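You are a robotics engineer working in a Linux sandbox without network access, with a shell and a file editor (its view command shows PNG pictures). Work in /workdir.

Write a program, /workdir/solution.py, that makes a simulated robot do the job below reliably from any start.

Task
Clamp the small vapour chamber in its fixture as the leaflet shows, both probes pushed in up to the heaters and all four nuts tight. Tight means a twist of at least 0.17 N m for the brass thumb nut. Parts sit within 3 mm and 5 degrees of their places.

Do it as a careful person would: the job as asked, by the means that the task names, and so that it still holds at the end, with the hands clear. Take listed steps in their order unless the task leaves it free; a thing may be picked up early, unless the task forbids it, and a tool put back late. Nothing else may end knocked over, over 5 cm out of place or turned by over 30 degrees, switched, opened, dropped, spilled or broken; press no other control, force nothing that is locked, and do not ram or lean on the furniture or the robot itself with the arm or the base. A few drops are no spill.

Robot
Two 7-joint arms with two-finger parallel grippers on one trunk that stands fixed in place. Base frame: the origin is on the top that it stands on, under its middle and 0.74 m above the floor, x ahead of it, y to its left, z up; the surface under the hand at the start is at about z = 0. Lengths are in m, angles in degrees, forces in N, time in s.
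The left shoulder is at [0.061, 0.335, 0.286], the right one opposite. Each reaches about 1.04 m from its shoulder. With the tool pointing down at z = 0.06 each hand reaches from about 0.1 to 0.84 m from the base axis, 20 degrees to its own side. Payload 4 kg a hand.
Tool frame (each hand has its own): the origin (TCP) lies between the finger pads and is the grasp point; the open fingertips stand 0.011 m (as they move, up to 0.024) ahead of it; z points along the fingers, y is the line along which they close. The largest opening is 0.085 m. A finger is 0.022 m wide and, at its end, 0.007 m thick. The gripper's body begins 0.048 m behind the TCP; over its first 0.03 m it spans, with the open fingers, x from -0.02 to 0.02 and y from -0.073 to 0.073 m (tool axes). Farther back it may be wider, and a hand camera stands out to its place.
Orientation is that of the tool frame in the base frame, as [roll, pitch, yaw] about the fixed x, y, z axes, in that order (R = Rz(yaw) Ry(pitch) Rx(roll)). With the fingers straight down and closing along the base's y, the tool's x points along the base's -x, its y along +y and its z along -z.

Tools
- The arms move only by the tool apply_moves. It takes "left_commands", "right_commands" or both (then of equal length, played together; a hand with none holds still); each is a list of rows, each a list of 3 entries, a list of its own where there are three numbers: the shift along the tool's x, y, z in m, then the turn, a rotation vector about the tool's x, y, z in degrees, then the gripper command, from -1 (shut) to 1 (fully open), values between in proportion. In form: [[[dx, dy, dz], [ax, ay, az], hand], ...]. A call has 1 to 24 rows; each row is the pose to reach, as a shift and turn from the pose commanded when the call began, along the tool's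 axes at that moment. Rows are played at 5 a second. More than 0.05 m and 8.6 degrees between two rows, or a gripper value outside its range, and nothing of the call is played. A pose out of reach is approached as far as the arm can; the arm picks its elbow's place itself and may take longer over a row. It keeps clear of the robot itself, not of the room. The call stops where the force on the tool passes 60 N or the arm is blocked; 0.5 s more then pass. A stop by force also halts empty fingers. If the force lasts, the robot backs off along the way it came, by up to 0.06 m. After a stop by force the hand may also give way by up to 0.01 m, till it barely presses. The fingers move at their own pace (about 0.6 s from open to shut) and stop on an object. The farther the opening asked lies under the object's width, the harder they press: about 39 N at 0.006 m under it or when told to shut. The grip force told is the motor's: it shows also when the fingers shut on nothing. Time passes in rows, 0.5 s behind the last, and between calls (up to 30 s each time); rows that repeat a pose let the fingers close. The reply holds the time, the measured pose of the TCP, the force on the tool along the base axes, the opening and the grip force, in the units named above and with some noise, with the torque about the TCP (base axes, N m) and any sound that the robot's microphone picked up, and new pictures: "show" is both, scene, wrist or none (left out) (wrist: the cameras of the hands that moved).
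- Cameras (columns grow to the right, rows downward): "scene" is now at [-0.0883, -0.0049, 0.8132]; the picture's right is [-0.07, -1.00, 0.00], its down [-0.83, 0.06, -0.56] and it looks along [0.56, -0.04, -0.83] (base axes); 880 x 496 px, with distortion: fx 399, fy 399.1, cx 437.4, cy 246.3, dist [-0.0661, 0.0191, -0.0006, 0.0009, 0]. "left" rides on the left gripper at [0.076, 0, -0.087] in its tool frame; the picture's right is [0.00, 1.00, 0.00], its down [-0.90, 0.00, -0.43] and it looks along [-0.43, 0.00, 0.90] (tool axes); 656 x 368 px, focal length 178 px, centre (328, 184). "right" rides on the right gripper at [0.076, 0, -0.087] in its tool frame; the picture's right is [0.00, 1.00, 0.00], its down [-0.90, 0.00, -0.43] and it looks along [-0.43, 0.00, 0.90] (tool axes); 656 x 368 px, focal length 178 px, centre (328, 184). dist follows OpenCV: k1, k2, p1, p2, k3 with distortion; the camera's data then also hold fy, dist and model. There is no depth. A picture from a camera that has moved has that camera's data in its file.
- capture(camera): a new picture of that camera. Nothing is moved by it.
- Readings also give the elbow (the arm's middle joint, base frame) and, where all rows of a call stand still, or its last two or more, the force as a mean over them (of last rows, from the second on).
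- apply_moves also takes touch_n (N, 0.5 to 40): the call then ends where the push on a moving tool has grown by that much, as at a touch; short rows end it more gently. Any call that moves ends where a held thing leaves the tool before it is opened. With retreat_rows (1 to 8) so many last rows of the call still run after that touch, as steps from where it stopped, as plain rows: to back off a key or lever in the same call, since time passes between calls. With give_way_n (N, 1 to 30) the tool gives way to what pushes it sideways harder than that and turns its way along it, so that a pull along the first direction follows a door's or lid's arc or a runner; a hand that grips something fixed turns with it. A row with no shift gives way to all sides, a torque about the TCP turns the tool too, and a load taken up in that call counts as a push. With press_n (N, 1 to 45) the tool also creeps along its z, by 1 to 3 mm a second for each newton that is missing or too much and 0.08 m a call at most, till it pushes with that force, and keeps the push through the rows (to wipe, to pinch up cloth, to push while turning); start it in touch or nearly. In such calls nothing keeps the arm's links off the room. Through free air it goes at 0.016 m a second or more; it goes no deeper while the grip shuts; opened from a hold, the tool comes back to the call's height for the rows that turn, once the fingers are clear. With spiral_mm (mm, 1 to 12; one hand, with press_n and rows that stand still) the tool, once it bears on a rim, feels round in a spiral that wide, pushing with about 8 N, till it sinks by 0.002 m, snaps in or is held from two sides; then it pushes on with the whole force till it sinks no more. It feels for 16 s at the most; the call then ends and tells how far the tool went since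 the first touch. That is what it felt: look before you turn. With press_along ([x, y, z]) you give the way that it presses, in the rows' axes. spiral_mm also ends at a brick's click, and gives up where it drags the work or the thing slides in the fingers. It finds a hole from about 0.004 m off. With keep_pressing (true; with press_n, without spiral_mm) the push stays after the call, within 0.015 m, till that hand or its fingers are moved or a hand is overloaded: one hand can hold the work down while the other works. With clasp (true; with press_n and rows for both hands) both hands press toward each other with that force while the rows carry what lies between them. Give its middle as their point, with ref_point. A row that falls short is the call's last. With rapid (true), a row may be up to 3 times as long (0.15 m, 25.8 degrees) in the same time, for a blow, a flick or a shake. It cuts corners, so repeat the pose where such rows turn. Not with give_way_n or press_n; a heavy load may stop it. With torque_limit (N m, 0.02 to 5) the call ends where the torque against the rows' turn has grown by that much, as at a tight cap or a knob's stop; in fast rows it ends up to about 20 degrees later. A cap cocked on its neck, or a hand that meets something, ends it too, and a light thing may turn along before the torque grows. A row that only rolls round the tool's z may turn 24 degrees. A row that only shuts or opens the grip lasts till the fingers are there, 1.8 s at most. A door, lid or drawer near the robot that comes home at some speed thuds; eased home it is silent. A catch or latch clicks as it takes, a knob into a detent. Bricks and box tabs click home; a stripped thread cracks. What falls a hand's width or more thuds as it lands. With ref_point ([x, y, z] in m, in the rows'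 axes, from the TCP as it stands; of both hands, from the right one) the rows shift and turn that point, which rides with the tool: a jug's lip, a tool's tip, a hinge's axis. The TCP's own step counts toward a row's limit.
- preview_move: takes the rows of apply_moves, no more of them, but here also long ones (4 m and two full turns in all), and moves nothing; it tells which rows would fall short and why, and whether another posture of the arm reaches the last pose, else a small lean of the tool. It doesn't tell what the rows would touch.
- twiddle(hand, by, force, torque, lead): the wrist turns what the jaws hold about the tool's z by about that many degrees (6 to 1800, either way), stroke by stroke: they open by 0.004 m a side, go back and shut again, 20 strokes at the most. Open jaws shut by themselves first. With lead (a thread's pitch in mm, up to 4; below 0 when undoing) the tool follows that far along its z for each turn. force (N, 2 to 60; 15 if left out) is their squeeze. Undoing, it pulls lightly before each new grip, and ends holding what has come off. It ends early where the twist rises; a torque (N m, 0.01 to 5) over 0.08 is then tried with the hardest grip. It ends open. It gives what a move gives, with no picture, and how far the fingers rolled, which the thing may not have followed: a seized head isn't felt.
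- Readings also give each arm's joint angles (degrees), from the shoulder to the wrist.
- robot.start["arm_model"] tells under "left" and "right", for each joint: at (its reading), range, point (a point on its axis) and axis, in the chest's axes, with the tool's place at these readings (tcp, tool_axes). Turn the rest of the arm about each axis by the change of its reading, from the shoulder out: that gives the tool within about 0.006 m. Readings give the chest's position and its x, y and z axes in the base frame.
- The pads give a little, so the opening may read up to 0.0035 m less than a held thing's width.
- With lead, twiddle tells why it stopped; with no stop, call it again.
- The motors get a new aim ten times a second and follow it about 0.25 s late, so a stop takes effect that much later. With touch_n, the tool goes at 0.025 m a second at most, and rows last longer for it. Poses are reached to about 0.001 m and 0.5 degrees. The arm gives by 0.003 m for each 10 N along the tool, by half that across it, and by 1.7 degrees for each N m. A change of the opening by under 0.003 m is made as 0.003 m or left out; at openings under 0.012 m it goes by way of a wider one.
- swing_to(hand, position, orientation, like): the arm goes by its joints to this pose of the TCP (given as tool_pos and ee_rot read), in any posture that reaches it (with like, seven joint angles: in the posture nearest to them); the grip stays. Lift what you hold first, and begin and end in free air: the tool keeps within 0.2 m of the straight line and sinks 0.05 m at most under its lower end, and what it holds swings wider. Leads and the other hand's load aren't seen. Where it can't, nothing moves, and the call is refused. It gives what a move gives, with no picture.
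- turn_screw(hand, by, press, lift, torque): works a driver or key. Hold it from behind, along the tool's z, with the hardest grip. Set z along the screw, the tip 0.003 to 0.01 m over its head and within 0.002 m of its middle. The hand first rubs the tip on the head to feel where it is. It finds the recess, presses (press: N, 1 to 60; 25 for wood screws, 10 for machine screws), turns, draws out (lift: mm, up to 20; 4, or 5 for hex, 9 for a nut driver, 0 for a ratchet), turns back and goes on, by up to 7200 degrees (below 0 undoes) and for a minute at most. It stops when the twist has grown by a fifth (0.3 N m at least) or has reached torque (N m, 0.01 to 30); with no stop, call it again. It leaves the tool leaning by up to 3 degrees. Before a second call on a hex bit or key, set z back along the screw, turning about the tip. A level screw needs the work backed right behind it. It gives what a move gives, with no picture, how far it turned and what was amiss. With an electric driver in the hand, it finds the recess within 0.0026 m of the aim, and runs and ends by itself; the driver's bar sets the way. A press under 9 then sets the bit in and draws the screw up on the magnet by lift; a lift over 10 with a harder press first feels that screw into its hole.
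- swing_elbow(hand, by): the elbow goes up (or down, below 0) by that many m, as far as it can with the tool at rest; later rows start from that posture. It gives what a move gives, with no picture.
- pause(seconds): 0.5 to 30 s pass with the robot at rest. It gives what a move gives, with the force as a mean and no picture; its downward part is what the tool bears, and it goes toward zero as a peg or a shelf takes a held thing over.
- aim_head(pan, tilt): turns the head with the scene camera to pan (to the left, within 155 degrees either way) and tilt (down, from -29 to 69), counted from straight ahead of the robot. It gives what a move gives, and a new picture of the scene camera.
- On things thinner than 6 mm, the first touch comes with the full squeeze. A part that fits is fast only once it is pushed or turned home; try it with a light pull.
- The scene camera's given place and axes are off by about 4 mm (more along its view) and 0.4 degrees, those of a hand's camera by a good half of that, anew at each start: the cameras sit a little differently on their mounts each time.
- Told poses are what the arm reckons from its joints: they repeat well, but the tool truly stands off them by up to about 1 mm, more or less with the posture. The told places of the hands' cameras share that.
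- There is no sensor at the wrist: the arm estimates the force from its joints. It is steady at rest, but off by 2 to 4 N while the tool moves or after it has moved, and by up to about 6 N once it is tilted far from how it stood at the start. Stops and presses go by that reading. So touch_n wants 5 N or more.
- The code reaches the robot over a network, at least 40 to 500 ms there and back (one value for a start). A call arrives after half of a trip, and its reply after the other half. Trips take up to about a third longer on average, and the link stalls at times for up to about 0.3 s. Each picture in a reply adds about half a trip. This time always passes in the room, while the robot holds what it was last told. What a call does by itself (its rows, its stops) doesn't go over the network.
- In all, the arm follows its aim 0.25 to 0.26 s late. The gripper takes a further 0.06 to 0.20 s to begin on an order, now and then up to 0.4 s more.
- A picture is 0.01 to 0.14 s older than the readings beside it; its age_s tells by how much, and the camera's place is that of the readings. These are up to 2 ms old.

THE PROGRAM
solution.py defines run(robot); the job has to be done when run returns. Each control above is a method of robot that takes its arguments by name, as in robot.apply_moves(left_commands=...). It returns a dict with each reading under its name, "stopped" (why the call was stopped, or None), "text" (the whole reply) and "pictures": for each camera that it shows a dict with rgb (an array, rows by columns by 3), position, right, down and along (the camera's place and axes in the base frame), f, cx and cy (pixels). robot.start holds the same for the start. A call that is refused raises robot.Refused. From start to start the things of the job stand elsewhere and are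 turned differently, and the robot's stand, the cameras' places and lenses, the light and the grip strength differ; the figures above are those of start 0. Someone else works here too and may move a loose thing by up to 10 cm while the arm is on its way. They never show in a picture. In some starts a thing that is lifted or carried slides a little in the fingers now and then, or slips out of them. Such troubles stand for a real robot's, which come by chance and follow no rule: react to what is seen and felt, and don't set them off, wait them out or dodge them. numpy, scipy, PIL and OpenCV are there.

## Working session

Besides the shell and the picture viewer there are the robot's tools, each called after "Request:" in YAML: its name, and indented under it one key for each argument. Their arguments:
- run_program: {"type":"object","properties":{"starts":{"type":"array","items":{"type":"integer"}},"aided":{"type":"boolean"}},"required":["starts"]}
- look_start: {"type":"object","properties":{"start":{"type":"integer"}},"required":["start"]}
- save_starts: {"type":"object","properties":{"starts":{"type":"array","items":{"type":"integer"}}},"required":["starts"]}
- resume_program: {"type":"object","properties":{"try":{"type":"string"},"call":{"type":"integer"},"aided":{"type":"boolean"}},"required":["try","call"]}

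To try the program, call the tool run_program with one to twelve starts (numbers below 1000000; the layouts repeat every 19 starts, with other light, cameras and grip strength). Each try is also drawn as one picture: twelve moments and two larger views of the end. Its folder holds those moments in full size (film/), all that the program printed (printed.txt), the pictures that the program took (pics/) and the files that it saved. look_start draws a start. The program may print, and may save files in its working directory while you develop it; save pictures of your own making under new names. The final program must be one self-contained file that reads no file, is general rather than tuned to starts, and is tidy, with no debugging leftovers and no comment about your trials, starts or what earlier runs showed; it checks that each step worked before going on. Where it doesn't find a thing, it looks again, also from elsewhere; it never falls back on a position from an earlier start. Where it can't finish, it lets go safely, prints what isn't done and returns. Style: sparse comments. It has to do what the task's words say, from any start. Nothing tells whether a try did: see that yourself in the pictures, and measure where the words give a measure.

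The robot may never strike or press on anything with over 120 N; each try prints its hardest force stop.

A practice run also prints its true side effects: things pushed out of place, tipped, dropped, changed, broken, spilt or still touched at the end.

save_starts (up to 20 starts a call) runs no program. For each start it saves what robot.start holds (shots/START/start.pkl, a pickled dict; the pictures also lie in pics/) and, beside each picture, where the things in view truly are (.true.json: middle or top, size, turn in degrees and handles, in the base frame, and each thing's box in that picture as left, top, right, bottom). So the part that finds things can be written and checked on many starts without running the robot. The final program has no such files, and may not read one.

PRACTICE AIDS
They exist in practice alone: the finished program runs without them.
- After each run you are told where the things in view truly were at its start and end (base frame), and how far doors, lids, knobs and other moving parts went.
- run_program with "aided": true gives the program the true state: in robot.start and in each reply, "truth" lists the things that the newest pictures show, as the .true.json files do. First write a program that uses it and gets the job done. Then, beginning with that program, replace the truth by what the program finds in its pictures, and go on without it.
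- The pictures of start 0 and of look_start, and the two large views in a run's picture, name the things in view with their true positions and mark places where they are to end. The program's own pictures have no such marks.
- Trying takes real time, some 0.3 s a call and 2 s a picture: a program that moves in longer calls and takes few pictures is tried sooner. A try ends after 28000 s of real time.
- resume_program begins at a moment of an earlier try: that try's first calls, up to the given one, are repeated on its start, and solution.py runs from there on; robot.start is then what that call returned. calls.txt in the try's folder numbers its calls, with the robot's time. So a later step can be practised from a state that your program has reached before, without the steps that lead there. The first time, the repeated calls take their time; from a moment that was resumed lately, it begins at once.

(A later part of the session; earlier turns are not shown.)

```bash
cd /workdir && cat src/f_job.py
```

```text
# ---------------------------------------------------------------- the job

TWISTS = (0.3, 0.3, 0.26, 0.23, 0.2, 0.18)
PATIENCE = 36
DETOUR, HOPELESS = 10, 48
FEELERS = 9
STUDY_SIGHTS = ((-0.25, 0), (0.1, 0.65), (-0.3, -0.7))


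class Plan:
    """An arm takes a part from pick to place: the seat of the step, or without a step a spot on the mat."""

    def __init__(self, cost, arm, part, grasp, pick, place, step=None):
        self.cost, self.arm, self.part, self.grasp = cost, arm, part, grasp
        self.pick, self.place, self.step = pick, place, step
        self.held = inv(grasp.offset)
        self.entered, self.route, self.short = False, [], 0.0


class Job:
    def __init__(self, robot):
        self.robot = robot
        self.arms = [Arm(robot, side) for side in ("left", "right")]
        self.active, self.bench = None, None
        self.fixtures = {}
        self.disturbed, self.jammed = False, None

    # ------------------------------------------------------------ getting about

    def room(self, arm, without=None):
        other = self.arms[arm is self.arms[0]]
        pose = other.home if other is self.active else other.aim
        boxes = np.r_[pose @ hand(WIDEST), other.limbs(pose), other.column]
        return np.r_[boxes, self.bench.room(without)] if self.bench else boxes

    def route(self, arm, start, goal, opening, load, without=None):
        """A way that is free and that the robot's own preview passes."""
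        found = routes(arm, start, goal, opening, load, self.room(arm, without))
        return next((poses for poses in itertools.islice(found, 5) if arm.reaches(poses)), None)

    def go(self, arm, goal, route=None):
        """Takes an arm through free air to a pose. The other arm goes home first."""
        if self.active not in (arm, None):
            self.park()
        self.active = arm
        if arm in self.fixtures:
            self.bench.fixture = self.fixtures[arm]
        route = route or self.route(arm, arm.aim, goal, round(arm.holding or arm.opening), arm.load)
        if route is None and not arm.holding and self.straighten(arm):
            route = self.route(arm, arm.aim, goal, round(arm.opening), NO_BOXES)
        arrived = route is not None and arm.fly(route, self.bench.room() if self.bench else NO_BOXES)
        arm.check_load()
        if not arrived:
            arm.shunned.append(goal)
            raise Trouble(f"the {arm.side} arm " + ("was stopped on its way" if route else "finds no way"))
        if norm((arm.aim - arm.pose)[:3, 3]) > 1.5:
            arm.settle(goal, 1)

    def straighten(self, arm):
        """Rises above everything and swings home into a plain posture."""
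        outward = arm.aim[:2, 3] - arm.shoulder[:2]
        above = tool(*(arm.shoulder[:2] + 460 * outward / norm(outward)), SAFE_HEIGHT, yaw_of(arm.aim))
        for high in (arm.home, above, at_height(arm.aim, SAFE_HEIGHT)):
            route = self.route(arm, arm.aim, high, round(arm.opening), NO_BOXES)
            if route and arm.fly(route, self.bench.room() if self.bench else NO_BOXES):
                arm.swing(arm.home)
                return True
        return False

    def park(self):
        arm = self.active
        if arm:
            self.go(arm, arm.home)
            if arm.joints[1] < 0 or max(abs(arm.joints[2]), abs(arm.joints[4])) > 60:
                arm.swing(arm.home)
        self.active = None

    # ------------------------------------------------------------ looking

    def scene(self, pan=None, tilt=None):
        self.park()
        reply = self.robot.capture(camera="scene") if pan is None else self.robot.aim_head(pan=pan, tilt=tilt)
        return View(reply["pictures"]["scene"], np.concatenate([arm.pose @ hand(WIDEST) for arm in self.arms]))

    def look_at(self, arm, spot, height, sight=STUDY_SIGHTS[0], unlike=()):
        """A picture of a spot from so high above it, with the hand turned otherwise than in the given views."""
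        poses = [pose for pose in vantages(arm, spot, height, sight, self.room(arm))
                 if all(abs(wrap(yaw_of(pose) - yaw_of(view.tool))) > 75 for view in unlike)]
        arm.opening = WIDEST
        for pose in poses[:9:3]:
            with contextlib.suppress(Trouble):
                self.go(arm, pose)
                return arm.look()
        raise Trouble(f"the {arm.side} hand cannot look there")

    def views_of(self, spot, height, sights):
        """Pictures of a spot along these lines of sight, by whichever hand gets there."""
        for arm in sorted(self.arms, key=lambda a: abs(norm((a.shoulder - spot)[:2]) - 480) - 120 * (a is self.active)):
            views = []
            for sight in sights:
                with contextlib.suppress(Trouble):
                    views.append(self.look_at(arm, spot, height, sight))
            if len(views) >= min(2, len(sights)):
                return views
        return []

    def survey(self):
        for arm in self.arms:
            arm.move(at_height(arm.aim, SAFE_HEIGHT))
        for arm in self.arms:
            self.go(arm, arm.home)
        for aim in ((), (0, 60), (-35, 55), (35, 55), (0, 42)):
            scene = self.scene(*aim)
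            fixture, sure = find_fixture(scene)
            leaflet, plain = find_leaflet(scene, fixture)
            if sure < 0.45 or plain < 0.07:
                continue
            self.bench = Bench(fixture, leaflet, [(0, 0)] + [arm.shoulder[:2] for arm in self.arms])
            self.bench.note(scene)
            for arm in self.arms * 2:
                with contextlib.suppress(Trouble):
                    if arm not in self.fixtures:
                        self.gauge(arm)
            if self.fixtures:
                self.fixtures = dict.fromkeys(self.arms, self.bench.fixture) | self.fixtures
                return
        raise Trouble("the fixture is not to be found")

    def gauge(self, arm):
        """Measures the fixture with this arm's own camera, from three sides."""
        pose, views = self.bench.fixture, []
        for height in (300, 220, 220):
            views.append(self.look_at(arm, apply(pose, -23 * X), height, unlike=views))
            if len(views) == 1:
                guesses = [pose @ frame(yaw=a) for a in (-3, -1.5, 0, 1.5, 3)]
                pose = fit(PLATE, best_match(PLATE, guesses, lattice(30, 2), views[0]), views)
        pose = fit(PLATE, pose, views, (3, 3, 1, 0, 0, 2), reach=2)
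        if np.mean([support(PLATE, pose, view) for view in views[1:]]) < 0.49:
            raise Trouble("the fixture cannot be measured")
        self.bench.fixture = self.fixtures[arm] = pose
        self.bench.leaflet = fit(LEAFLET, self.bench.leaflet, views, (10, 10, 0, 0, 0, 2), reach=6)
        for view in views:
            self.bench.note(view)

    def glance(self, spot, height=260):
        for view in self.views_of(spot * (1, 1, 0), height, STUDY_SIGHTS[:1]):
            self.bench.note(view)

    def locate(self, kind, spot):
        """Studies from several sides where a part lies near a spot, and how."""
        bench, best, views = self.bench, Part(kind, frame(), 0.25), []
        for _ in range(2):
            fresh = self.views_of(np.r_[spot[:2], 40 * bench.on_fixture(spot, 40)], 170 + norm(SHAPES[kind].half), STUDY_SIGHTS)
            views += fresh
            part = bench.study(kind, spot, fresh) if fresh else None
            if part is None or part.score < 0.15:
                break
            best = part if part.score > best.score - 0.1 * best.studied else best
            if norm((part.spot - spot)[:2]) < 70:
                break
            spot = part.spot
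        if best.studied:
            bench.add(best)
            if best.score > 0.45:
                bench.duds = [(other, where) for other, where in bench.duds if norm(where - best.spot) > 30]
        for view in views:
            bench.note(view)
        for step in bench.open_steps(kind) if kind != "nut" else ():
            out = bench.standing_out(best, step) if best.score > 0.4 else None
            seated = out < 1.3 if out is not None else kind == "heater" and bench.sits(step, views)
            if seated and step is not self.jammed and (kind == "probe" or self.press(step)):
                bench.forget(Part(kind, bench.seat(step)))
                bench.done.append(step)

    def follow(self, clue):
        """Looks closely at what may be a part, and takes it for none if it still does not show as one."""
        bench = self.bench
        for look, *where in ((self.glance, clue.spot, 200), (self.locate, clue.kind, clue.spot)):
            look(*where)
            merits = [p.merit for p in bench.candidates(clue.kind) if p.overlaps(clue)]
            if not merits or max(merits) > 0.15:
                return
        bench.duds += [(clue.kind, clue.spot)] * 2

    def search(self, kind, last=None):
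        """The loose parts of a kind; looks further and further afield till one is known."""
        bench, wanted = self.bench, len(self.bench.open_steps(kind))
        looks = [(self.glance, last, 280)] if last is not None else []
        looks += [(lambda *aim: bench.note(self.scene(*aim)), *aim) for aim in ((0, 60), (-35, 62), (35, 62), (0, 45))]
        spots = [apply(bench.fixture, (x, y, 0)) for y in (330, -330, 0) for x in (-200, 100)]
        spots = [spot for spot in spots if bench.open_mat(spot)]
        looks += [(self.glance, spot) for spot in spots]
        looks += [(self.locate, kind, spot) for spot in [apply(bench.fixture, -23 * X)] + spots]
        for look, *where in looks + [(lambda: None,)]:
            for clue in bench.candidates(kind)[:4]:
                if clue in bench.loose and -0.35 < bench.trust(clue) <= bench.trust(bench.candidates(kind)[0]) < 0.15:
                    self.follow(clue)
            parts = [p for p in bench.candidates(kind) if bench.trust(p) >= 0.15]
            if parts or len(bench.open_steps(kind)) < wanted:
                return parts[:len(bench.open_steps(kind))]
            look(*where)
        bench.duds = []
        raise Trouble(f"no {kind} is to be found")

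    def audit(self):
        """Looks whether what a knock could unseat is still in its seat, and if not, where it has gone."""
        bench = self.bench
        views = self.views_of(apply(bench.fixture, (-23, 0, 40)), 200, STUDY_SIGHTS) if bench.exposed() else []
        amiss = [step for step in bench.exposed()
                 if bench.sits(step, views) is False or step.kind in ("heater", "chamber") and not self.press(step)]
        for step in amiss:
            print(f"The {step.name} is not found in its seat.")
            bench.done.remove(step)
            self.locate(step.kind, bench.seat(step)[:3, 3])
        self.disturbed = False

    # ------------------------------------------------------------ planning

    def plan(self, part, step):
        """The best way to seat a part, or else to set it down where it can be taken anew."""
        plan = None
        for other in self.bench.open_steps(step.kind):
            if other is not self.jammed and (start := self.bench.entry(part, other)) is not None:
                plan = self.plan_on(part, other, start)
        if plan is None and part.kind == step.kind and part.upright and part.on_mat and gap(part.boxes, self.bench.room(part)) > -1:
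            plan = self.plan_direct(part, step, fine_grasps(part.kind), part)
        if plan and plan.cost < DETOUR + 6 or self.bench.pins_cradle(part):
            return plan
        relay = self.plan_relay(part)
        return relay if plan is None or relay and relay.cost + DETOUR / 2 < plan.cost else plan

    def plan_direct(self, part, step, grasps, without):
        plans = []
        for arm, grasp in itertools.product(self.arms, grasps):
            room = self.room(arm, without)
            picks = options(arm, part.kind, part.pose, grasp, grasp.opening, room)
            puts = options(arm, part.kind, self.bench.seat(step), grasp, grasp.release, room) if picks else []
            for (a, pick), (b, place) in itertools.product(picks, puts):
                spin = abs(arm.roll(pick @ grasp.offset) - arm.roll(place @ grasp.offset))
                plans.append(Plan(a + b + spin / 200 + (arm is not self.active), arm, part, grasp, pick, place, step))
        return min(plans, key=lambda p: p.cost, default=None)

    def plan_on(self, part, step, start):
        """A way to take hold of a part that has entered its seat, to bring it home."""
        seat = self.bench.seat(step)
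        plans = [Plan(cost + (arm is not self.active), arm, part, grasp, pick, nearest_twin(part.kind, seat, pick), step)
                 for arm, grasp in itertools.product(self.arms, fine_grasps(part.kind))
                 for cost, pick in options(arm, part.kind, start, grasp, grasp.release, self.room(arm, part))]
        for plan in plans:
            plan.entered = True
        return min(plans, key=lambda p: p.cost, default=None)

    def places(self, part, stance):
        """Poses on the mat for a part in that stance, such that the work can go on from there."""
        for spot in itertools.islice(self.bench.free_spots(part), 0, None, 4):
            for yaw in range(0, SYMMETRY[part.kind] or 1 if stance[2, 2] > 0.99 else 360, 45):
                place = frame(*spot, yaw) @ frame(z=rest_height(part.kind, stance)) @ stance
                if self.bench.has_room(part, place) and self.handy(Part(part.kind, place), part):
                    yield place

    def handy(self, part, without):
        """Whether a part could be fitted from where it is, or be stood up from there, or will tip over by itself."""
        if part.upright:
            return self.plan_direct(part, self.bench.open_steps(part.kind)[0], fine_grasps(part.kind)[:2], without)
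        rooms = {arm: self.room(arm, without) for arm in self.arms}
        return not part.on_mat or any(strain(arm, pick @ grasp.offset, grasp.opening, room) < 25
                                      for _, grasp, pick in turnings(part, np.eye(4))[:24] for arm, room in rooms.items())

    def plan_relay(self, part):
        """A way to move a part to a better spot: upright if that can be done in one go, or else nearer to that."""
        kind, best, bound = part.kind, None, HOPELESS
        halfway = [frame(roll=90)] if kind in ("heater", "sleeve", "nut") else [frame(pitch=a) for a in (60, -60) if part.pose[2, 2] < 0]
        for stance in [np.eye(4)] + halfway:
            places = list(itertools.islice(self.places(part, stance), 16))
            rooms = {arm: self.room(arm, part) for arm in self.arms}
            for least, grasp, pick in turnings(part, stance):
                if bound < least + 8:
                    break
                for arm, room in rooms.items():
                    cost = grasp.cost + strain(arm, pick @ grasp.offset, grasp.opening, room) + (arm is not self.active)
                    if cost < bound - 2:
                        put, place = self.best_place(arm, part, pick, grasp, places)
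< truncated lines 285-308 >
... over the next part to be moved, till a close look agrees with the plan."""
        bench, last = self.bench, None
        for _ in range(10):
            parts = [] if step in bench.done else bench.strays()[:1] or self.search(step.kind, last)
            if step in bench.done or not parts:
                return None
            parts.sort(key=lambda p: norm(p.spot - (bench.seat(step)[:3, 3] if last is None else last)) - 300 * bench.trust(p))
            sure = [part for part in parts if part.studied or part.upright and part.on_mat]
            plan = next(filter(None, (self.plan(part, step) for part in sure)), None)
            part = plan.part if plan else parts[0]
            last = part.spot
            if plan:
                arm, before = plan.arm, bench.fixture
                arm.opening = min(WIDEST, max(55, plan.grasp.width + 30))
                try:
                    self.go(arm, backed(plan.pick @ plan.grasp.offset, STAND_OFF))
                except Trouble as trouble:
                    print(f"Trying otherwise: {trouble}.")
                    continue
                if plan.step:
                    plan.place = bench.fixture @ inv(before) @ plan.place
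                view = arm.look()
                seen = [p for p in bench.note(view) if p.kind == part.kind and p.overlaps(part) and p.sure]
                if part.studied and bench.on_fixture(part.spot, 25) and not part.gone(view):
                    seen = [part]
                if seen and self.agrees(plan, seen[0], view):
                    return plan
                if seen or part.gone(view):
                    continue
            elif part.studied and (part.score > 0.35 or bench.doubts(part)):
                self.nudge(part)
            bench.duds += [(part.kind, part.spot)] * (part in sure)
            bench.forget(part)
            self.locate(part.kind, part.spot)
        self.start_afresh()
        raise Trouble(f"no {step.kind} can be taken")

    def start_afresh(self):
        """Forgets the false sightings and the poses that did not work."""
        self.bench.duds, self.jammed = [], None
        for arm in self.arms:
            arm.shunned = []

    def nudge(self, part):
        """Draws a part that cannot be taken where it lies a little way along."""
        ways = [(*stroke, arm) for arm in self.arms for stroke in strokes(arm, part, self.room(arm, part), self.bench.gain)]
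        if not ways:
            return
        _, start, end, arm = min(ways, key=lambda way: way[0])
        arm.opening, self.disturbed = 0, self.disturbed or self.bench.on_fixture(part.spot, 40)
        arm.shunned.append(end)
        self.go(arm, backed(start, STAND_OFF))
        arm.move(backed(start, 10), 8)
        arm.feel(backed(start, -5), 6)
        stroke = between(arm.aim, moved(arm.aim, (end - start)[:3, 3]), 3)
        arm.play(stroke, press_n=5, press_along=(-arm.aim[2, :3]).tolist(), give_way_n=10)
        arm.move(backed(arm.aim, STAND_OFF), 12)

    def agrees(self, plan, part, view):
        """Whether the plan suits a part as it is seen now; if so, the plan is brought up to date."""
        arm, kind, grasp = plan.arm, part.kind, plan.grasp
        if part.on_mat:
            pose = moved(part.pose, turn=np.degrees(np.cross(nearest_up(kind, part.pose), Z)))
            pose = at_height(pose, self.bench.fixture[2, 3] + rest_height(kind, pose))
            part.pose = fit(part.shape, pose, [view], steady(kind, pose), 1.5)
        self.bench.add(part)
        pose = part.pose
        if plan.entered:
            out = self.bench.standing_out(part, plan.step)
            pose = pose if out is None else moved(plan.place, out * self.bench.way(plan.step))
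        pick = nearest_twin(kind, pose, plan.pick)
        if distance(pick, plan.pick) > 8 or norm(turn_between(pick, plan.pick)) > 12:
            return False
        plan.part, plan.pick = part, pick
        goal = pick @ grasp.offset
        if strain(arm, goal, grasp.release if plan.entered else grasp.opening, self.room(arm, part)) == np.inf:
            arm.shunned.append(goal)
            return False
        if not plan.entered:
            plan.route = self.route(arm, moved(goal, LIFT * Z), self.hover(plan), grasp.width, plan.held @ part.shape.boxes, part)
        if plan.route is None or not arm.reaches([goal, plan.place @ grasp.offset][:1 + plan.entered]):
            arm.shunned += [goal, plan.place @ grasp.offset]
            return False
        return True

    def take(self, plan):
        arm, grasp, kind = plan.arm, plan.grasp, plan.part.kind
        goal = plan.pick @ grasp.offset
        self.bench.forget(plan.part)
        arm.opening = grasp.release if plan.entered else grasp.opening
        arm.move(backed(goal, STAND_OFF - 8), 8)
        arm.feel(goal, 12)
        if norm((arm.pose - goal)[:3, 3]) > 3:
            arm.shunned.append(goal)
            raise Trouble(f"the fingers met something above the {kind}")
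        arm.settle(goal, 0.7)
        plan.held[[0, 2], 3] = (inv(arm.pose) @ plan.pick)[[0, 2], 3]
        arm.grip(grasp.width - 14 if grasp.width > 30 else 0)
        if not -3.5 < arm.width - grasp.width < 2 and (plan.step or abs(arm.width - grasp.width) > 6):
            arm.shunned.append(goal)
            raise Trouble(f"the fingers closed to {arm.width:.0f} mm on the {kind}")
        arm.load, arm.holding = plan.held @ plan.part.shape.boxes, arm.width
        self.check_hold(plan)

    def carry(self, plan):
        """Lifts the held part gently, so as not to force one that is caught, and takes it over its place."""
        arm, start = plan.arm, plan.arm.aim
        rising = list(itertools.takewhile(lambda pose: distance(pose, start) < 0.1, plan.route[:-1]))
        free = arm.move(rising[-1] if rising else moved(start, LIFT * Z), 5, touch_n=20)
        arm.check_load()
        if not free:
            arm.drop_load()
            arm.shunned.append(start)
            raise Trouble(f"the {plan.part.kind} is caught")
        self.go(arm, self.hover(plan), plan.route[len(rising):-1] + [self.hover(plan)])

    def check_hold(self, plan):
        """Looks how the part sits between the fingers."""
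        view, shape = plan.arm.look(), plan.part.shape
        plan.arm.check_load()
        seen = inv(view.tool) @ fit(shape, view.tool @ plan.held, [view], (3, 1, 0, 0, 0, 0), 2, view.tool[:3, :3])
        plan.held[0, 3] += 0.4 * (seen - plan.held)[0, 3]

    def push(self, plan, aside=(0, 0, 0)):
        """Feels the held part home, and tells whether it has entered its seat."""
        arm, way = plan.arm, self.bench.way(plan.step)
        goal = moved(plan.place @ inv(plan.held), plan.step.thread * way + aside)
        if (arm.pose - goal)[:3, 3] @ way > -1:
            arm.feel(moved(goal, -3 * way), 8, 3.8)
        arm.check_load()
        plan.short = (arm.pose - goal)[:3, 3] @ way
        return plan.short < (1.5 if plan.step.thread else min(6, plan.step.depth / 2))

    def insert(self, plan):
        """Puts the held part into its seat; where it does not enter, a little to one side or the other."""
        arm, step = plan.arm, plan.step
        way, goal = self.bench.way(step), plan.place @ inv(plan.held)
        if plan.entered and self.bench.standing_out(plan.part, step) is None:
            arm.feel(moved(goal, way * ((arm.aim - goal)[:3, 3] @ way)), 20)
        if plan.entered and self.push(plan):
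            return
        across = self.bench.fixture[:3, 1] if step.kind == "probe" else np.cross(plan.place[:3, :3] @ plan.held[1, :3], way)
        for a, b in ((0, 0), (1.2, 0), (-1.2, 0), (0, 1), (0, -1)):
            if a or b or plan.entered:
                arm.feel(moved(arm.aim, way * ((self.hover(plan) - arm.aim)[:3, 3] @ way)), 20)
            self.check_hold(plan)
            aside = a * across + b * np.cross(way, across)
            arm.settle(moved(plan.place @ inv(plan.held), way * (step.depth + 1.5) + aside))
            if self.push(plan, aside):
                return
        arm.feel(moved(arm.aim, way * ((self.hover(plan) - arm.aim)[:3, 3] @ way)), 20)
        arm.shunned.append(plan.place @ plan.grasp.offset)
        raise Trouble(f"the {step.name} does not go in")

    def press(self, step):
        """Presses on a part in its seat with the fingertips, and tells whether it is down, as far as that can be felt."""
        top = corners(SHAPES[step.kind].boxes)[..., 2].max() + tips(FEELERS)
        ways = [(self.fixtures[arm] @ step.seat @ tool(0, 0, top, yaw), arm) for arm in self.arms for yaw in range(0, 360, 45)]
        costs = [strain(arm, backed(pose, 5), FEELERS, self.room(arm)) + 3 * (arm is not self.active)
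                 + abs(wrap(yaw_of(pose) - yaw_of(arm.aim))) / 90 for pose, arm in ways]
        if min(costs) == np.inf:
            return True
        pose, arm = ways[np.argmin(costs)]
        arm.opening = FEELERS
        self.go(arm, backed(pose, STAND_OFF))
        arm.move(backed(pose, 12), 10)
        arm.feel(backed(pose, -5), 7)
        high = (arm.pose - pose)[2, 3]
        arm.move(backed(pose, STAND_OFF), 12)
        if high > 1.5:
            self.jammed = step
        return -3.5 < high <= 1.5

    def screw(self, plan):
        """Runs a nut down its stud till it is tight. Where the fingers slip before the full twist, a lesser one must show."""
        arm, seat = plan.arm, plan.place @ inv(plan.held)
        arm.drop_load()
        thread = (arm.pose - seat)[2, 3]
        for by, twist in [(900, TWISTS[0])] * round(thread / 2) + [(360, twist) for twist in TWISTS]:
            if arm.twiddle(by, twist):
                return
            if arm.width < plan.grasp.width:
                break
            thread = max(0, thread - arm.reply["fingers rolled"] * PITCH / 360)
            arm.settle(moved(seat, thread * Z, wrap(yaw_of(arm.pose) - yaw_of(seat)) * Z), 0.7)
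        raise Trouble(f"the {plan.step.name} does not get tight")

    def set_down(self, plan):
        arm = plan.arm
        arm.feel(moved(plan.place @ inv(plan.held), -6 * Z), 7)
        arm.check_load()
        self.let_go(arm, max(plan.grasp.opening, arm.width + 10))
        if plan.part.studied:
            self.locate(plan.part.kind, plan.place[:3, 3])
        else:
            self.bench.add(Part(plan.part.kind, plan.place, 0.6))

    def let_go(self, arm, opening):
        arm.drop_load()
        arm.grip(min(WIDEST, opening))
        arm.feel(backed(arm.aim, 12), 20)
        arm.move(backed(arm.aim, STAND_OFF - 12), 12)

    def put_aside(self, plan):
        """Sets the held part down on the mat, or failing that on what is under it."""
        arm, part = plan.arm, Part(plan.part.kind, plan.arm.pose @ plan.held, studied=True)
        stance = np.eye(4) if plan.step else frame(yaw=-yaw_of(plan.place)) @ moved(plan.place, -plan.place[:3, 3])
        places = list(itertools.islice(self.places(part, stance), 16))
        plan.part, plan.step = part, None
        for _ in range(3):
            plan.place = self.best_place(arm, part, part.pose, plan.grasp, places)[1]
            with contextlib.suppress(Trouble):
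                if arm.holding and plan.place is not None:
                    self.go(arm, self.hover(plan))
                    return self.set_down(plan)
        if arm.holding:
            arm.feel(moved(arm.aim, -part.spot[2] * Z), 7)
        self.release(plan)

    def release(self, plan):
        """Gets the hand clear of a part that it has lost or missed, and finds the part again."""
        arm = plan.arm
        spot = (arm.pose @ plan.held)[:3, 3]
        self.disturbed |= self.bench.on_fixture(spot, 40)
        self.let_go(arm, max(arm.opening, arm.width + 5))
        self.locate(plan.part.kind, spot)

    def do(self, step):
        """Moves one part: into its seat, or to where it can be taken better."""
        plan = self.approach(step)
        if plan is None:
            return
        arm, step = plan.arm, plan.step
        if self.bench.on_fixture(plan.part.spot, 15) and not plan.entered:
            self.disturbed, self.jammed = True, None
        try:
            self.take(plan)
            if not plan.entered:
                self.carry(plan)
            if not step:
                return self.set_down(plan)
            self.insert(plan)
            if step.thread:
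                self.screw(plan)
        except Trouble as trouble:
            print(f"Trying again: {trouble}.")
            self.disturbed |= self.bench.on_fixture(arm.pose[:3, 3])
            return self.put_aside(plan) if arm.holding else self.release(plan)
        self.let_go(arm, max(plan.grasp.release, arm.opening))
        if self.bench.sits(step, [arm.look()]) and self.is_home(plan):
            self.bench.done.append(step)
        else:
            self.locate(step.kind, plan.place[:3, 3])

    def is_home(self, plan):
        """Whether a part was felt to go all the way in. After a second grip that says less, and the fingertips are asked."""
        if plan.step.kind == "probe":
            return -2.9 < plan.short < (3 if plan.entered else 1.5)
        return bool(plan.step.thread) or abs(plan.short) < 1.5 and not plan.entered or self.press(plan.step)

    def build(self):
        """Works through the open steps in their order, as long as there is headway."""
        bench, tries = self.bench, collections.Counter()
        while steps := bench.open_steps():
            tries[steps[0]] += 1
            if tries[steps[0]] > PATIENCE:
                raise Trouble(f"the {steps[0].name} does not get into its seat")
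            try:
                if self.disturbed and not bench.strays():
                    self.audit()
                else:
                    self.do(steps[0])
            except Trouble as trouble:
                print(f"Trying again: {trouble}.")
                tries[steps[0]] += PATIENCE // 4
            if steps[0] in bench.done:
                self.start_afresh()

    def retighten(self):
        """Goes round the nuts twice more, since each one that is drawn down may ease the others."""
        for step in [step for step in STEPS if step.thread] * 2:
            self.bench.done.remove(step)
            self.bench.add(Part(step.kind, self.bench.seat(step), 0.5, studied=True))
            self.build()

    def work(self):
        self.survey()
        self.build()
        self.retighten()
        self.audit()
        self.build()
        self.bench.done = [step for step in STEPS if not step.thread or self.press(step)]
        if self.bench.open_steps():
            raise Trouble("the stack stands too high")


def run(robot):
    job = Job(robot)
    try:
        job.work()
        print("The stack is built and clamped.")
    except Trouble as trouble:
        steps = job.bench.open_steps() if job.bench else STEPS
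        print(f"Not finished, since {trouble}. Not done: {', '.join(step.name for step in steps)}.")
    with contextlib.suppress(Trouble):
        job.park()
```

```bash
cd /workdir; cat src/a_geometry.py
```

```text
"""Builds the vapour chamber test stack in the order of its leaflet.

Lengths are in mm, angles in degrees, poses are 4x4 matrices in the base frame.
"""
import collections
import contextlib
import copy
import functools
import itertools

import cv2
import numpy as np
from numpy.linalg import inv, norm
from scipy import ndimage
from scipy.spatial import ConvexHull
from scipy.spatial.transform import Rotation

# ---------------------------------------------------------------- geometry

X, Y, Z = np.eye(3)
CORNERS = np.array(list(itertools.product((-1.0, 1.0), repeat=3)))


def frame(x=0.0, y=0.0, z=0.0, yaw=0.0, pitch=0.0, roll=0.0):
    pose = np.eye(4)
    pose[:3, :3] = Rotation.from_euler("xyz", [roll, pitch, yaw], degrees=True).as_matrix()
    pose[:3, 3] = x, y, z
    return pose


def moved(pose, shift=(0, 0, 0), turn=(0, 0, 0)):
    """The pose shifted, and turned about its own origin, along the outer axes."""
    out = pose.copy()
    out[:3, :3] = cv2.Rodrigues(np.radians(turn, dtype=float))[0] @ pose[:3, :3]
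    out[:3, 3] += shift
    return out


def at_height(pose, z):
    return moved(pose, Z * (z - pose[2, 3]))


def apply(pose, points):
    return np.asarray(points, float) @ pose[:3, :3].T + pose[:3, 3]


def turn_between(a, b):
    return Rotation.from_matrix(b[:3, :3] @ a[:3, :3].T).as_rotvec(degrees=True)


def distance(a, b):
    return norm(a[:2, 3] - b[:2, 3])


def heading(vector):
    return np.degrees(np.arctan2(vector[1], vector[0]))


def yaw_of(pose):
    return heading(pose[:3, 1]) - 90


def tilt_of(pose):
    return np.degrees(np.arccos(min(1.0, abs(pose[2, 2]))))


def wrap(angle, period=360):
    return (angle + period / 2) % period - period / 2


def box(x, y, z):
    """A box from its ranges, as the matrix that maps the cube of side 2 onto it."""
    ranges = np.array([x, y, z], float)
    out = np.diag([*np.abs(ranges[:, 1] - ranges[:, 0]) / 2, 1])
    out[:3, 3] = ranges.mean(1)
    return out


def beam(a, b, width, depth):
    """A box from point a to point b; its width lies as nearly along x as it can."""
    along = np.subtract(b, a) / 2
    third = np.cross(along, X + 1e-6 * Y)
    third /= norm(third)
    out = np.eye(4)
    out[:3, :3] = np.c_[np.cross(third, along) / norm(along) * width / 2, along, third * depth / 2]
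    out[:3, 3] = a + along
    return out


def corners(boxes):
    return np.einsum("nij,kj->nki", boxes[:, :3, :3], CORNERS) + boxes[:, None, :3, 3]


def gap(first, second):
    """A lower bound on the distance between two sets of boxes, by separating axes."""
    ends = [b[:, :3, :3].transpose(0, 2, 1) for b in (first, second)]
    offsets = first[:, None, :3, 3] - second[None, :, :3, 3]
    spans = [np.abs(e).sum(1) for e in ends]
    rough = (np.abs(offsets) - spans[0][:, None] - spans[1][None]).max(2)
    i, j = np.nonzero(rough < 30)
    if not len(i):
        return 30.0
    a, b = ends[0][i], ends[1][j]
    axes = np.concatenate([a, b, np.cross(a[:, :, None], b[:, None]).reshape(-1, 9, 3) + 1e-6], 1)
    axes /= norm(axes, axis=2, keepdims=True)
    reach = np.abs(axes @ np.concatenate([a, b], 1).transpose(0, 2, 1)).sum(2)
    return min(30.0, (np.abs(axes @ offsets[i, j][:, :, None])[..., 0] - reach).max(1).min())


def hidden(points, eye, boxes):
    """Which of the points have a box between them and the eye."""
    if not len(boxes):
        return np.zeros(len(points), bool)
    back = inv(boxes)
    start = (back[:, :3, :3] @ eye + back[:, :3, 3])[:, :, None]
    way = back[:, :3, :3] @ (points - eye).T + 1e-9
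    one, two = (-1 - start) / way, (1 - start) / way
    enter, leave = np.minimum(one, two).max(1), np.maximum(one, two).min(1)
    return ((enter < leave) & (enter < 1) & (enter > 0)).any(0)


# ---------------------------------------------------------------- models

def outline(x, y, cut=0.0):
    return np.array([(sx * (x - a), sy * (y - b))
                     for sx, sy in ((1, 1), (-1, 1), (-1, -1), (1, -1))
                     for a, b in (((0, cut), (cut, 0))[::sx * sy] if cut else ((0, 0),))])


def circle(radius, sides=24):
    angles = np.arange(sides) * 2 * np.pi / sides
    return radius * np.c_[np.cos(angles), np.sin(angles)]


def level(points, z):
    return np.c_[points, np.full(len(points), z)]


def prism(points, low, high):
    return np.r_[level(points, low), level(points, high)]


def bevelled(x, y, z, bevel):
    return np.concatenate([CORNERS * (np.array([x, y, z]) - bevel + bevel * a) for a in (X, Y, Z)])


def hull_edges(body):
    """The edges of a convex body, each with the normals of its two faces."""
    hull = ConvexHull(body)
    normals = hull.equations[:, :3]
    return [(*body[np.delete(vertices, k)], normals[face], normals[other], 0)
            for face, (vertices, others) in enumerate(zip(hull.simplices, hull.neighbors))
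            for k, other in enumerate(others) if other > face and normals[face] @ normals[other] < 0.9999]


class Shape:
    """Convex bodies, further lines that show on them, and boxes for the room that they take."""

    def __init__(self, bodies, boxes, lines=(), screens=(), step=1.3):
        self.body = np.concatenate(bodies) if bodies else np.zeros((1, 3))
        self.half = np.abs(self.body).max(0)
        self.boxes, self.screens = (np.array(b).reshape(-1, 4, 4) for b in (boxes, screens))
        segments = [edge for body in bodies for edge in hull_edges(body)]
        for points, normal in lines:
            pairs = zip(points, np.roll(points, -1, 0)) if len(points) > 2 else [np.array(points, float)]
            segments += [(a, b, normal, 0 * normal, 1) for a, b in pairs]
        rows = []
        for a, b, first, second, drawn in segments:
            count = max(1, round(norm(b - a) / step))
            rows += [np.r_[a + (b - a) * (k + 0.5) / count, (b - a) / count, first, second, drawn]
                     for k in range(count)]
        self.points, self.steps, self.first, self.second, drawn = np.split(np.array(rows), [3, 6, 9, 12], 1)
        self.drawn = drawn[:, 0] > 0

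    def edges(self, eye):
        """Points on the edges that show from the eye, and the short steps along them."""
        sight = eye - self.points
        first, second = (sight * self.first).sum(1), (sight * self.second).sum(1)
        shown = np.where(self.drawn, first > 0.25 * norm(sight, axis=1), first * second < 0)
        shown &= ~hidden(self.points, eye, self.screens)
        return self.points[shown], self.steps[shown]


def rims(radii, z):
    return [(level(circle(radius, 24 if radius > 4 else 12), z), np.sign(z) * Z) for radius in radii]


STUDS = [(-28, 62), (28, -62), (28, 62), (-28, -62)]
PINS = [(-28, 33), (-28, -33), (28, 33), (28, -33), (-11, 43), (-11, -43)]
POCKETS = [20, -20]
PLATE_TOP, PIN_TOP, SHOULDER_TOP, STUD_TOP = 12, 47.5, 45, 88
PROBE_TIP = 65
PITCH = 1.0
FINS = box((-40, 40), (-25, 25), (4, 28))
SIDES = [frame(yaw=a) for a in (0, 90, 180, 270)]

# Each part has its origin in the middle of its body, x along it and z up.
# A heater is a copper cube on a white base, a nut a knurled head on a hub.
SHAPES = {
    "cradle": Shape([prism(outline(40, 25), -9, 9)], [box((-40, 40), (-25, 25), (-9, 9))],
                    [(level(outline(10.25, 10.25) + (x, 0), 9), Z) for x in POCKETS]),
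    "heater": Shape([bevelled(10, 10, 11.5, 1)], [box((-10, 10), (-10, 10), (-11.5, 11.5))],
                    [(level(outline(9.5, 9.5), 11), Z)]
                    + [(apply(side, [(10, -9, -8.5), (10, 9, -8.5)]), side[:3, 0]) for side in SIDES]),
    "probe": Shape([bevelled(15, 8, 8, 1.7)], [box((-15, 15), (-8, 8), (-8, 8)), box((15, PROBE_TIP), (-2, 2), (-2, 2))],
                   [(np.array([(23, y, 0), (PROBE_TIP - 1, y, 0)]), Z) for y in (1.2, -1.2)],
                   [box((-15, 15), (-6, 6), (-6, 6))]),
    "chamber": Shape([prism(outline(40, 25, 5), -1, 1)], [box((-40, 40), (-25, 25), (-2.25, 2.25)), box((40, 54), (10, 14), (-2, 2))],
                     [(level(outline(11.5, 3.7) - (0, 16), 2.2), Z)]
                     + [(np.array([(41, y, 0), (53, y, 0)]), up) for y in (10.5, 13.5) for up in (Z, -Z)]),
    "sink": Shape([prism(outline(75, 40), -4, 4)], [box((-75, 75), (-40, 40), (-4, 4)), FINS], screens=[FINS]),
    "sleeve": Shape([prism(circle(8), -13, 13)], [box((-8, 8), (-8, 8), (-13, 13))], rims((8, 3.5), 13) + rims((8, 3.5), -13)),
    "nut": Shape([np.r_[prism(circle(12.4), -3.5, 7.3), level(circle(11.3), 8.5)], prism(circle(7), -8.5, -3.5)],
                 [box((-12.4, 12.4), (-12.4, 12.4), (-3.5, 8.5)), box((-7, 7), (-7, 7), (-8.5, -3.5))],
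                 rims((11.6, 3.2), 8.5) + rims((7, 3.2), -8.5) + rims((12.2,), -3.55),
                 [frame(yaw=a) @ box((-11.3, 11.3), (-4.6, 4.6), (-3.4, 7.3)) for a in (0, 45, 90, 135)]
                 + [frame(yaw=a) @ box((-4.8, 4.8), (-4.8, 4.8), (-8.3, 0)) for a in (0, 45)]),
}
NEEDED = {"cradle": 1, "heater": 2, "probe": 2, "chamber": 1, "sink": 1, "sleeve": 4, "nut": 4}
SYMMETRY = {"cradle": 180, "heater": 90, "probe": 360, "chamber": 360, "sink": 180, "sleeve": 0, "nut": 0}

# The rolls at which a part can rest on a level surface.
STANCES = {"cradle": (0, 90, 180), "heater": (0, 90, 180), "probe": (0,), "chamber": (0, 180), "sink": (0, 180),
           "sleeve": (0, 90), "nut": (0, 42, 90, 180)}


@functools.cache
def symmetries(kind):
    rolls = {"probe": (0, 90, 180, 270), "sleeve": (0, 180)}.get(kind, (0,))
    return np.array([frame(roll=b) @ frame(yaw=a) for a in range(0, 360, SYMMETRY[kind] or 15) for b in rolls])


def twins(kind, pose):
    """The poses in which a part looks the same. Those of a round part that lies over are counted from the level."""
    spin = heading(pose[2, :2]) if not SYMMETRY[kind] and tilt_of(pose) > 5 else 0
    return pose @ frame(yaw=spin) @ symmetries(kind)


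def nearest_twin(kind, pose, other):
    return max(twins(kind, pose), key=lambda twin: (twin[:3, :3] * other[:3, :3]).sum())


def righted(kind, pose):
    """The twin pose that is most nearly upright."""
    return max(twins(kind, pose), key=lambda twin: twin[2, 2])


def rest_height(kind, pose):
    """How high the middle of a part that is turned like this lies over what bears it."""
    points = corners(SHAPES[kind].boxes).reshape(-1, 3) if SYMMETRY[kind] else SHAPES[kind].body
    return -(points @ pose[2, :3]).min()


def nearest_up(kind, pose):
    """Which way the side of a part points that would be up in the nearest of its stances."""
    ups = np.concatenate([twins(kind, pose)[:, :3, :3] @ frame(roll=roll)[2, :3] for roll in STANCES[kind]])
    return ups[ups[:, 2].argmax()]


def resting(kind, pose):
    return nearest_up(kind, pose)[2] > 0.999


# The fixture has its origin on the bench amid the studs, x toward its back.
POSTS = ([(spot, 6.5, PLATE_TOP, SHOULDER_TOP) for spot in STUDS] + [(spot, 2.6, SHOULDER_TOP, STUD_TOP) for spot in STUDS]
         + [(spot, 2.5, PLATE_TOP, PIN_TOP) for spot in PINS])


def post_boxes(scale):
    return [box((x - scale * r, x + scale * r), (y - scale * r, y + scale * r), z) for (x, y), r, *z in POSTS]


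PLATE = Shape([prism(outline(73.65, 88.65) - (23, 0), PLATE_TOP - 0.01, PLATE_TOP)]
              + [prism(circle(r, 16) + spot, low, high) for spot, r, low, high in POSTS],
              [box((-98, 52), (-90, 90), (0, PLATE_TOP)), box((-35, -11), (-114, 114), (0, 5))] + post_boxes(1),
              screens=post_boxes(0.65), step=2.5)

# The chamber's rest is bolted down to the left of the fixture.
REST_TOP = 14
REST = frame(10, 200) @ np.array([box((-12, 12), (-57, 57), (0, 2)), box((-15, 15), (-35, 35), (0, 3))]
                                 + [box((-15, 15), (s * 26, s * 31), (0, REST_TOP)) for s in (1, -1)]
                                 + [box((-4, 4), (s * 42, s * 50), (0, 4.5)) for s in (1, -1)])

# The bench ends this far to either side of the fixture, and other things may stand next to it and behind it.
BENCH_EDGE = 600
BESIDE = np.array([box((-600, 900), (s * BENCH_EDGE, s * 1200), (0, 210)) for s in (1, -1)] + [box((385, 900), (-230, 230), (0, 268))])

# The leaflet has its origin in the middle of its foot, x toward its back.
SHEET = np.array([(0, -210, 3), (0, 210, 3), (188, 210, 263), (188, -210, 263)], float)
LEAFLET = Shape([np.r_[SHEET, SHEET + (1, 0, -1)]],
                [frame(yaw=90) @ beam((0, -5, 0), (0, -193, 260), 420, 12), box((110, 600), (-210, 210), (0, 140)),
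                 box((185, 600), (-240, 240), (0, 190))], step=8)
```

```bash
cd /workdir && cat src/c_motion.py
```

```text
# ---------------------------------------------------------------- arms

DOWN = np.diag([-1.0, 1, -1, 1])
CAMERA = frame(75.7, 0, -86.3) @ frame(pitch=-25.5) @ frame(yaw=90)
WIDEST = 85
SAFE_HEIGHT = 370
UPPER_ARM, FOREARM, WRIST = 421, 314, 309.5
TRUNK = np.array([box((-70, 45), (-35, 35), (0, 900)), box((-55, 55), (-50, 50), (0, 25))])
PALM = [box((-38, 38), (-38, 38), (-130, -66)), box((-45, 45), (-45, 45), (-WRIST - 40, -130)),
        box((38, 106), (-23, 23), (-124, -78)), box((-58, -38), (-25, 25), (-128, -78)),
        box((38, 90), (-48, 48), (-192, -133))]


class Trouble(Exception):
    """A step did not go as it should."""


def tool(x, y, z, yaw, pitch=0.0):
    return frame(x, y, z, yaw, -pitch) @ DOWN


def backed(pose, by):
    return pose @ frame(z=-by)


def tips(width):
    """How far the fingertips stand ahead of the TCP."""
    return np.sqrt(57.15 ** 2 - (width / 2 - 5.4) ** 2) - 32.7


@functools.lru_cache(maxsize=32)
def hand(width):
    """The gripper as boxes in the tool frame; the first two are the pads."""
    half, tip = width / 2, tips(width)
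    finger = [(11, half, half + 7.5, tip - 38, tip), (9, half + 7.5, half + 15, tip - 38, tip - 5),
              (19, half, half + 31, tip - 58, tip - 38)]
    return np.array([box((-x, x), (s * a, s * b), (top, end)) for x, a, b, top, end in finger for s in (1, -1)]
                    + [box((-20, 20), (-max(63, half + 31), max(63, half + 31)), (-90, min(-48, tip - 58)))] + PALM)


def pad_edges(width):
    """The edges of the open pads that stand out in a hand's own picture."""
    tip = tips(width) + 0.6
    ends = [((-10.8, 0, -33), (-10.8, 0, -3)), ((-8, 0, 0), (8.5, 0, 0)), ((10.6, 1.6, -33), (10.6, 1.6, -3)),
            ((10.6, 0.7, 0), (10.6, 6, 0)), ((10.6, 2.2, -36.9), (10.6, 6, -36.9))]
    return Shape([], [], [(np.add(e, (0, width / 2, tip)) * (1, s, 1), X) for e in ends for s in (1, -1)])


def blend(a, b, share, spin=0.0):
    """The pose that share of the way from a to b, with so many degrees of the way as a turn about the upright."""
    rest = turn_between(a, moved(b, turn=-spin * Z))
    return moved(moved(a, share * (b - a)[:3, 3], share * rest), turn=share * spin * Z)


def between(a, b, step=45.0, spin=0.0):
    """Poses on the straight way from a to b, a row apart."""
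    turn = abs(spin) + norm(turn_between(a, moved(b, turn=-spin * Z)))
    count = int(max(1, np.ceil(norm((b - a)[:3, 3]) / step), np.ceil(turn / 8)))
    return [blend(a, b, k / count, spin) for k in range(1, count + 1)]


class Arm:
    """One arm. It keeps the commanded pose, since rows count from that."""

    def __init__(self, robot, side):
        self.robot, self.side = robot, side
        self.sign = 1 if side == "left" else -1
        self.shoulder = 1000 * np.add(robot.start["arm_model"][side]["point"][1], robot.start["chest position"])
        self.column = frame(*self.shoulder)[None] @ box((-48, 48), (-48, 48), (-self.shoulder[2], 50))
        self.home = tool(430, self.sign * 560, SAFE_HEIGHT, self.sign * 210)
        self.mounts, self.shunned = [], []
        self.load, self.holding = NO_BOXES, 0
        self.read(robot.start)
        self.aim, self.opening = self.pose, min(WIDEST, self.width)

    def read(self, reply):
        roll, pitch, yaw = reply[f"{self.side}_ee_rot"]
        self.pose = frame(*np.multiply(reply[f"{self.side}_tool_pos"], 1000), yaw, pitch, roll)
        self.width = 1000 * reply[f"{self.side}_gripper_width"]
        self.joints = np.array(reply[f"{self.side}_joint angles"])
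        self.reply = reply

    def call(self, control, **arguments):
        try:
            self.read(control(**arguments))
        except self.robot.Refused as refusal:
            raise Trouble(f"the robot refused a call ({refusal})") from refusal

    def rows(self, poses):
        grip = float(np.clip(2 * self.opening / WIDEST - 1, -1, 1))
        rows, turn = [], np.zeros(3)
        for step in inv(self.aim) @ np.array(poses):
            short = turn_between(np.eye(4), step)
            turn = min(short, short * (1 - 360 / max(norm(short), 1e-9)), key=lambda t: norm(t - turn))
            rows.append([(step[:3, 3] / 1000).tolist(), turn.tolist(), grip])
        return {f"{self.side}_commands": rows}

    def play(self, poses, **options):
        """Goes through the poses and tells whether it got to the last."""
        for first in range(0, len(poses), 20):
            some = poses[first:first + 20]
            self.call(self.robot.apply_moves, **self.rows(some), **options)
            off = norm(self.pose[:3, 3] - some[-1][:3, 3]) > 8 or norm(turn_between(self.pose, some[-1])) > 3
            if self.reply["stopped"] or off or "press_n" in options:
                self.aim = self.pose
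                return False
            self.aim = some[-1]
        return True

    def fly(self, route, room):
        """Plays a route. Where the arm would come near something with its elbow sunk, it stops to raise the elbow."""
        tight = [k for k, pose in enumerate(route) if min(gap(self.limbs(pose, swing), room) for swing in (-75, 75)) < 15]
        for first, last in itertools.pairwise([0, *tight[::3], len(route)]):
            if not self.play(route[first:last]):
                return False
            if tight and 1000 * self.reply[f"{self.side}_elbow"][2] < self.links(self.pose)[0][2] - 8:
                with contextlib.suppress(Trouble):
                    self.call(self.robot.swing_elbow, hand=self.side, by=0.3)
        return True

    def move(self, pose, step=45.0, **options):
        return self.play(between(self.aim, pose, step) + [pose], **options)

    def settle(self, pose, within=0.4):
        """Goes to a pose in free air, works off what is left of the way, and counts from there."""
        if norm((pose - self.aim)[:3, 3]) > 0.1:
            self.move(pose, 20)
        for _ in range(3):
            off, turn = (pose - self.pose)[:3, 3], turn_between(self.pose, pose)
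            if norm(off * (1, 1, 0.6)) > within or norm(turn) > 0.5:
                share = np.clip(1 - 0.3 / (norm(off) + 1e-9), 0.6, 1)
                self.move(moved(self.aim, share * off, turn * (norm(turn) > 0.5)))
        self.aim = pose

    def feel(self, goal, force, near=1.0):
        """Goes toward the goal till it is near or a touch has stopped it twice in one place."""
        for _ in range(5):
            start = self.pose[:3, 3]
            if self.move(goal, 4, touch_n=force) or min(norm(self.pose[:3, 3] - start) / 0.8,
                                                        norm((goal - self.pose)[:3, 3]) / near) < 1:
                break

    def drop_load(self):
        self.load, self.holding = NO_BOXES, 0

    def check_load(self):
        if self.holding and (self.width < self.holding - 7 or "left the tool" in str(self.reply["stopped"])):
            self.drop_load()
            raise Trouble("the part has slipped out of the fingers")

    def swing(self, pose):
        like = [-self.sign * heading(pose[:3, 3] - self.shoulder), 20, 0, 95, 0, 65, self.sign * (180 - self.roll(pose))]
        angles = Rotation.from_matrix(pose[:3, :3]).as_euler("xyz", degrees=True)
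        with contextlib.suppress(Trouble):
            self.call(self.robot.swing_to, hand=self.side, position=(pose[:3, 3] / 1000).tolist(), orientation=angles.tolist(), like=like)
            self.aim = self.pose

    def twiddle(self, by, torque):
        """Turns a nut clockwise and tells whether the twist rose to the torque."""
        self.call(self.robot.twiddle, hand=self.side, by=by, lead=PITCH, torque=torque)
        self.aim, self.opening = self.pose, self.width
        return "rose to the torque" in self.reply["text"]

    def grip(self, opening):
        self.opening = opening
        self.play([self.aim] * 2)

    def look(self):
        """A picture from the hand. With the fingers wide open it also shows how the camera sits on its mount."""
        view = View(self.robot.capture(camera=self.side)["pictures"][self.side])
        view.tool = view.pose @ inv(CAMERA)
        view.tool[:3, 3] = self.pose[:3, 3]
        if self.width > WIDEST - 0.3 and len(self.mounts) < 7:
            pads, view.pose = pad_edges(self.width), CAMERA
            shifts = np.concatenate([lattice(6, 0.5) + z * Z for z in range(-8, 9)]) @ CAMERA[:3, :3].T
            seen = fit(pads, best_match(pads, [np.eye(4)], shifts, view), [view], (3, 3, 3, 0, 0, 0), 1.5)
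            self.mounts += [-seen[:3, 3]] * (support(pads, seen, view) > 0.5)
        view.pose = view.tool @ moved(CAMERA, np.median(self.mounts, 0) if self.mounts else 0)
        view.screens = view.tool @ hand(self.width)[:7]
        return view

    def links(self, pose, swing=0):
        """The elbow, swung by so much from its highest place, and the wrist for a pose of the tool."""
        wrist = apply(pose, -WRIST * Z)
        span = norm(wrist - self.shoulder)
        along = (wrist - self.shoulder) / span
        up = Z - along * along[2] - 1e-3 * X
        up = up * np.cos(np.radians(swing)) + np.cross(up, along) * np.sin(np.radians(swing)) if swing else up
        middle = np.clip((span ** 2 + UPPER_ARM ** 2 - FOREARM ** 2) / (2 * span), -UPPER_ARM, UPPER_ARM)
        return self.shoulder + middle * along + np.sqrt(UPPER_ARM ** 2 - middle ** 2) * up / norm(up), wrist

    def slack(self, pose):
        """How far, in mm or degrees, a pose lies within the arm's reach."""
        elbow, wrist = self.links(pose)
        span = norm(wrist - self.shoulder)
        bend = np.degrees(np.arccos(np.clip((wrist - elbow) @ pose[:3, 2] / FOREARM, -1, 1)))
        outward = (wrist - self.shoulder)[:2]
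        lean = (elbow - self.shoulder)[:2] @ outward / norm(outward)
        slack = min(span - 255, 726 - span, 3 * (113 - bend), lean - 55, 3 * (140 - abs(self.sign * heading(outward) - 25)))
        return min(slack, 3 * (gap(self.limbs(pose), TRUNK) - 5)) if slack > -50 else slack

    def limbs(self, pose, swing=0):
        """The arm's links as boxes. The upper arm bulges to the outer side."""
        elbow, wrist = self.links(pose, swing)
        out = self.sign * np.cross(elbow - self.shoulder, wrist - elbow)
        out *= 45 / (norm(out) + 1e-9)
        return np.array([beam(self.shoulder, elbow, 95, 95), beam(self.shoulder + out, elbow + out, 130, 130),
                         beam(elbow, wrist, 85, 85)])

    def roll(self, pose):
        """About where the last joint stands for a pose, from 0 to 360 over its range."""
        return (yaw_of(pose) - heading(apply(pose, -WRIST * Z) - self.shoulder)) % 360

    def spin(self, a, b):
        """The turn about the upright from pose a to pose b that keeps the last joint within its range."""
        start = self.roll(a) + 360 * round((180 - self.sign * self.joints[6] - self.roll(a)) / 360)
        swing = wrap(heading(apply(b, -WRIST * Z) - self.shoulder) - heading(apply(a, -WRIST * Z) - self.shoulder))
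        return self.roll(b) - start + swing

    def reaches(self, poses):
        """Whether the robot's own preview passes these poses."""
        for count in (24, 12, 6):
            some = poses[::-max(1, -(-len(poses) // count))][::-1]
            try:
                return f"{self.side} hand would fall short" not in self.robot.preview_move(**self.rows(some))
            except self.robot.Refused:
                continue
        return False
```

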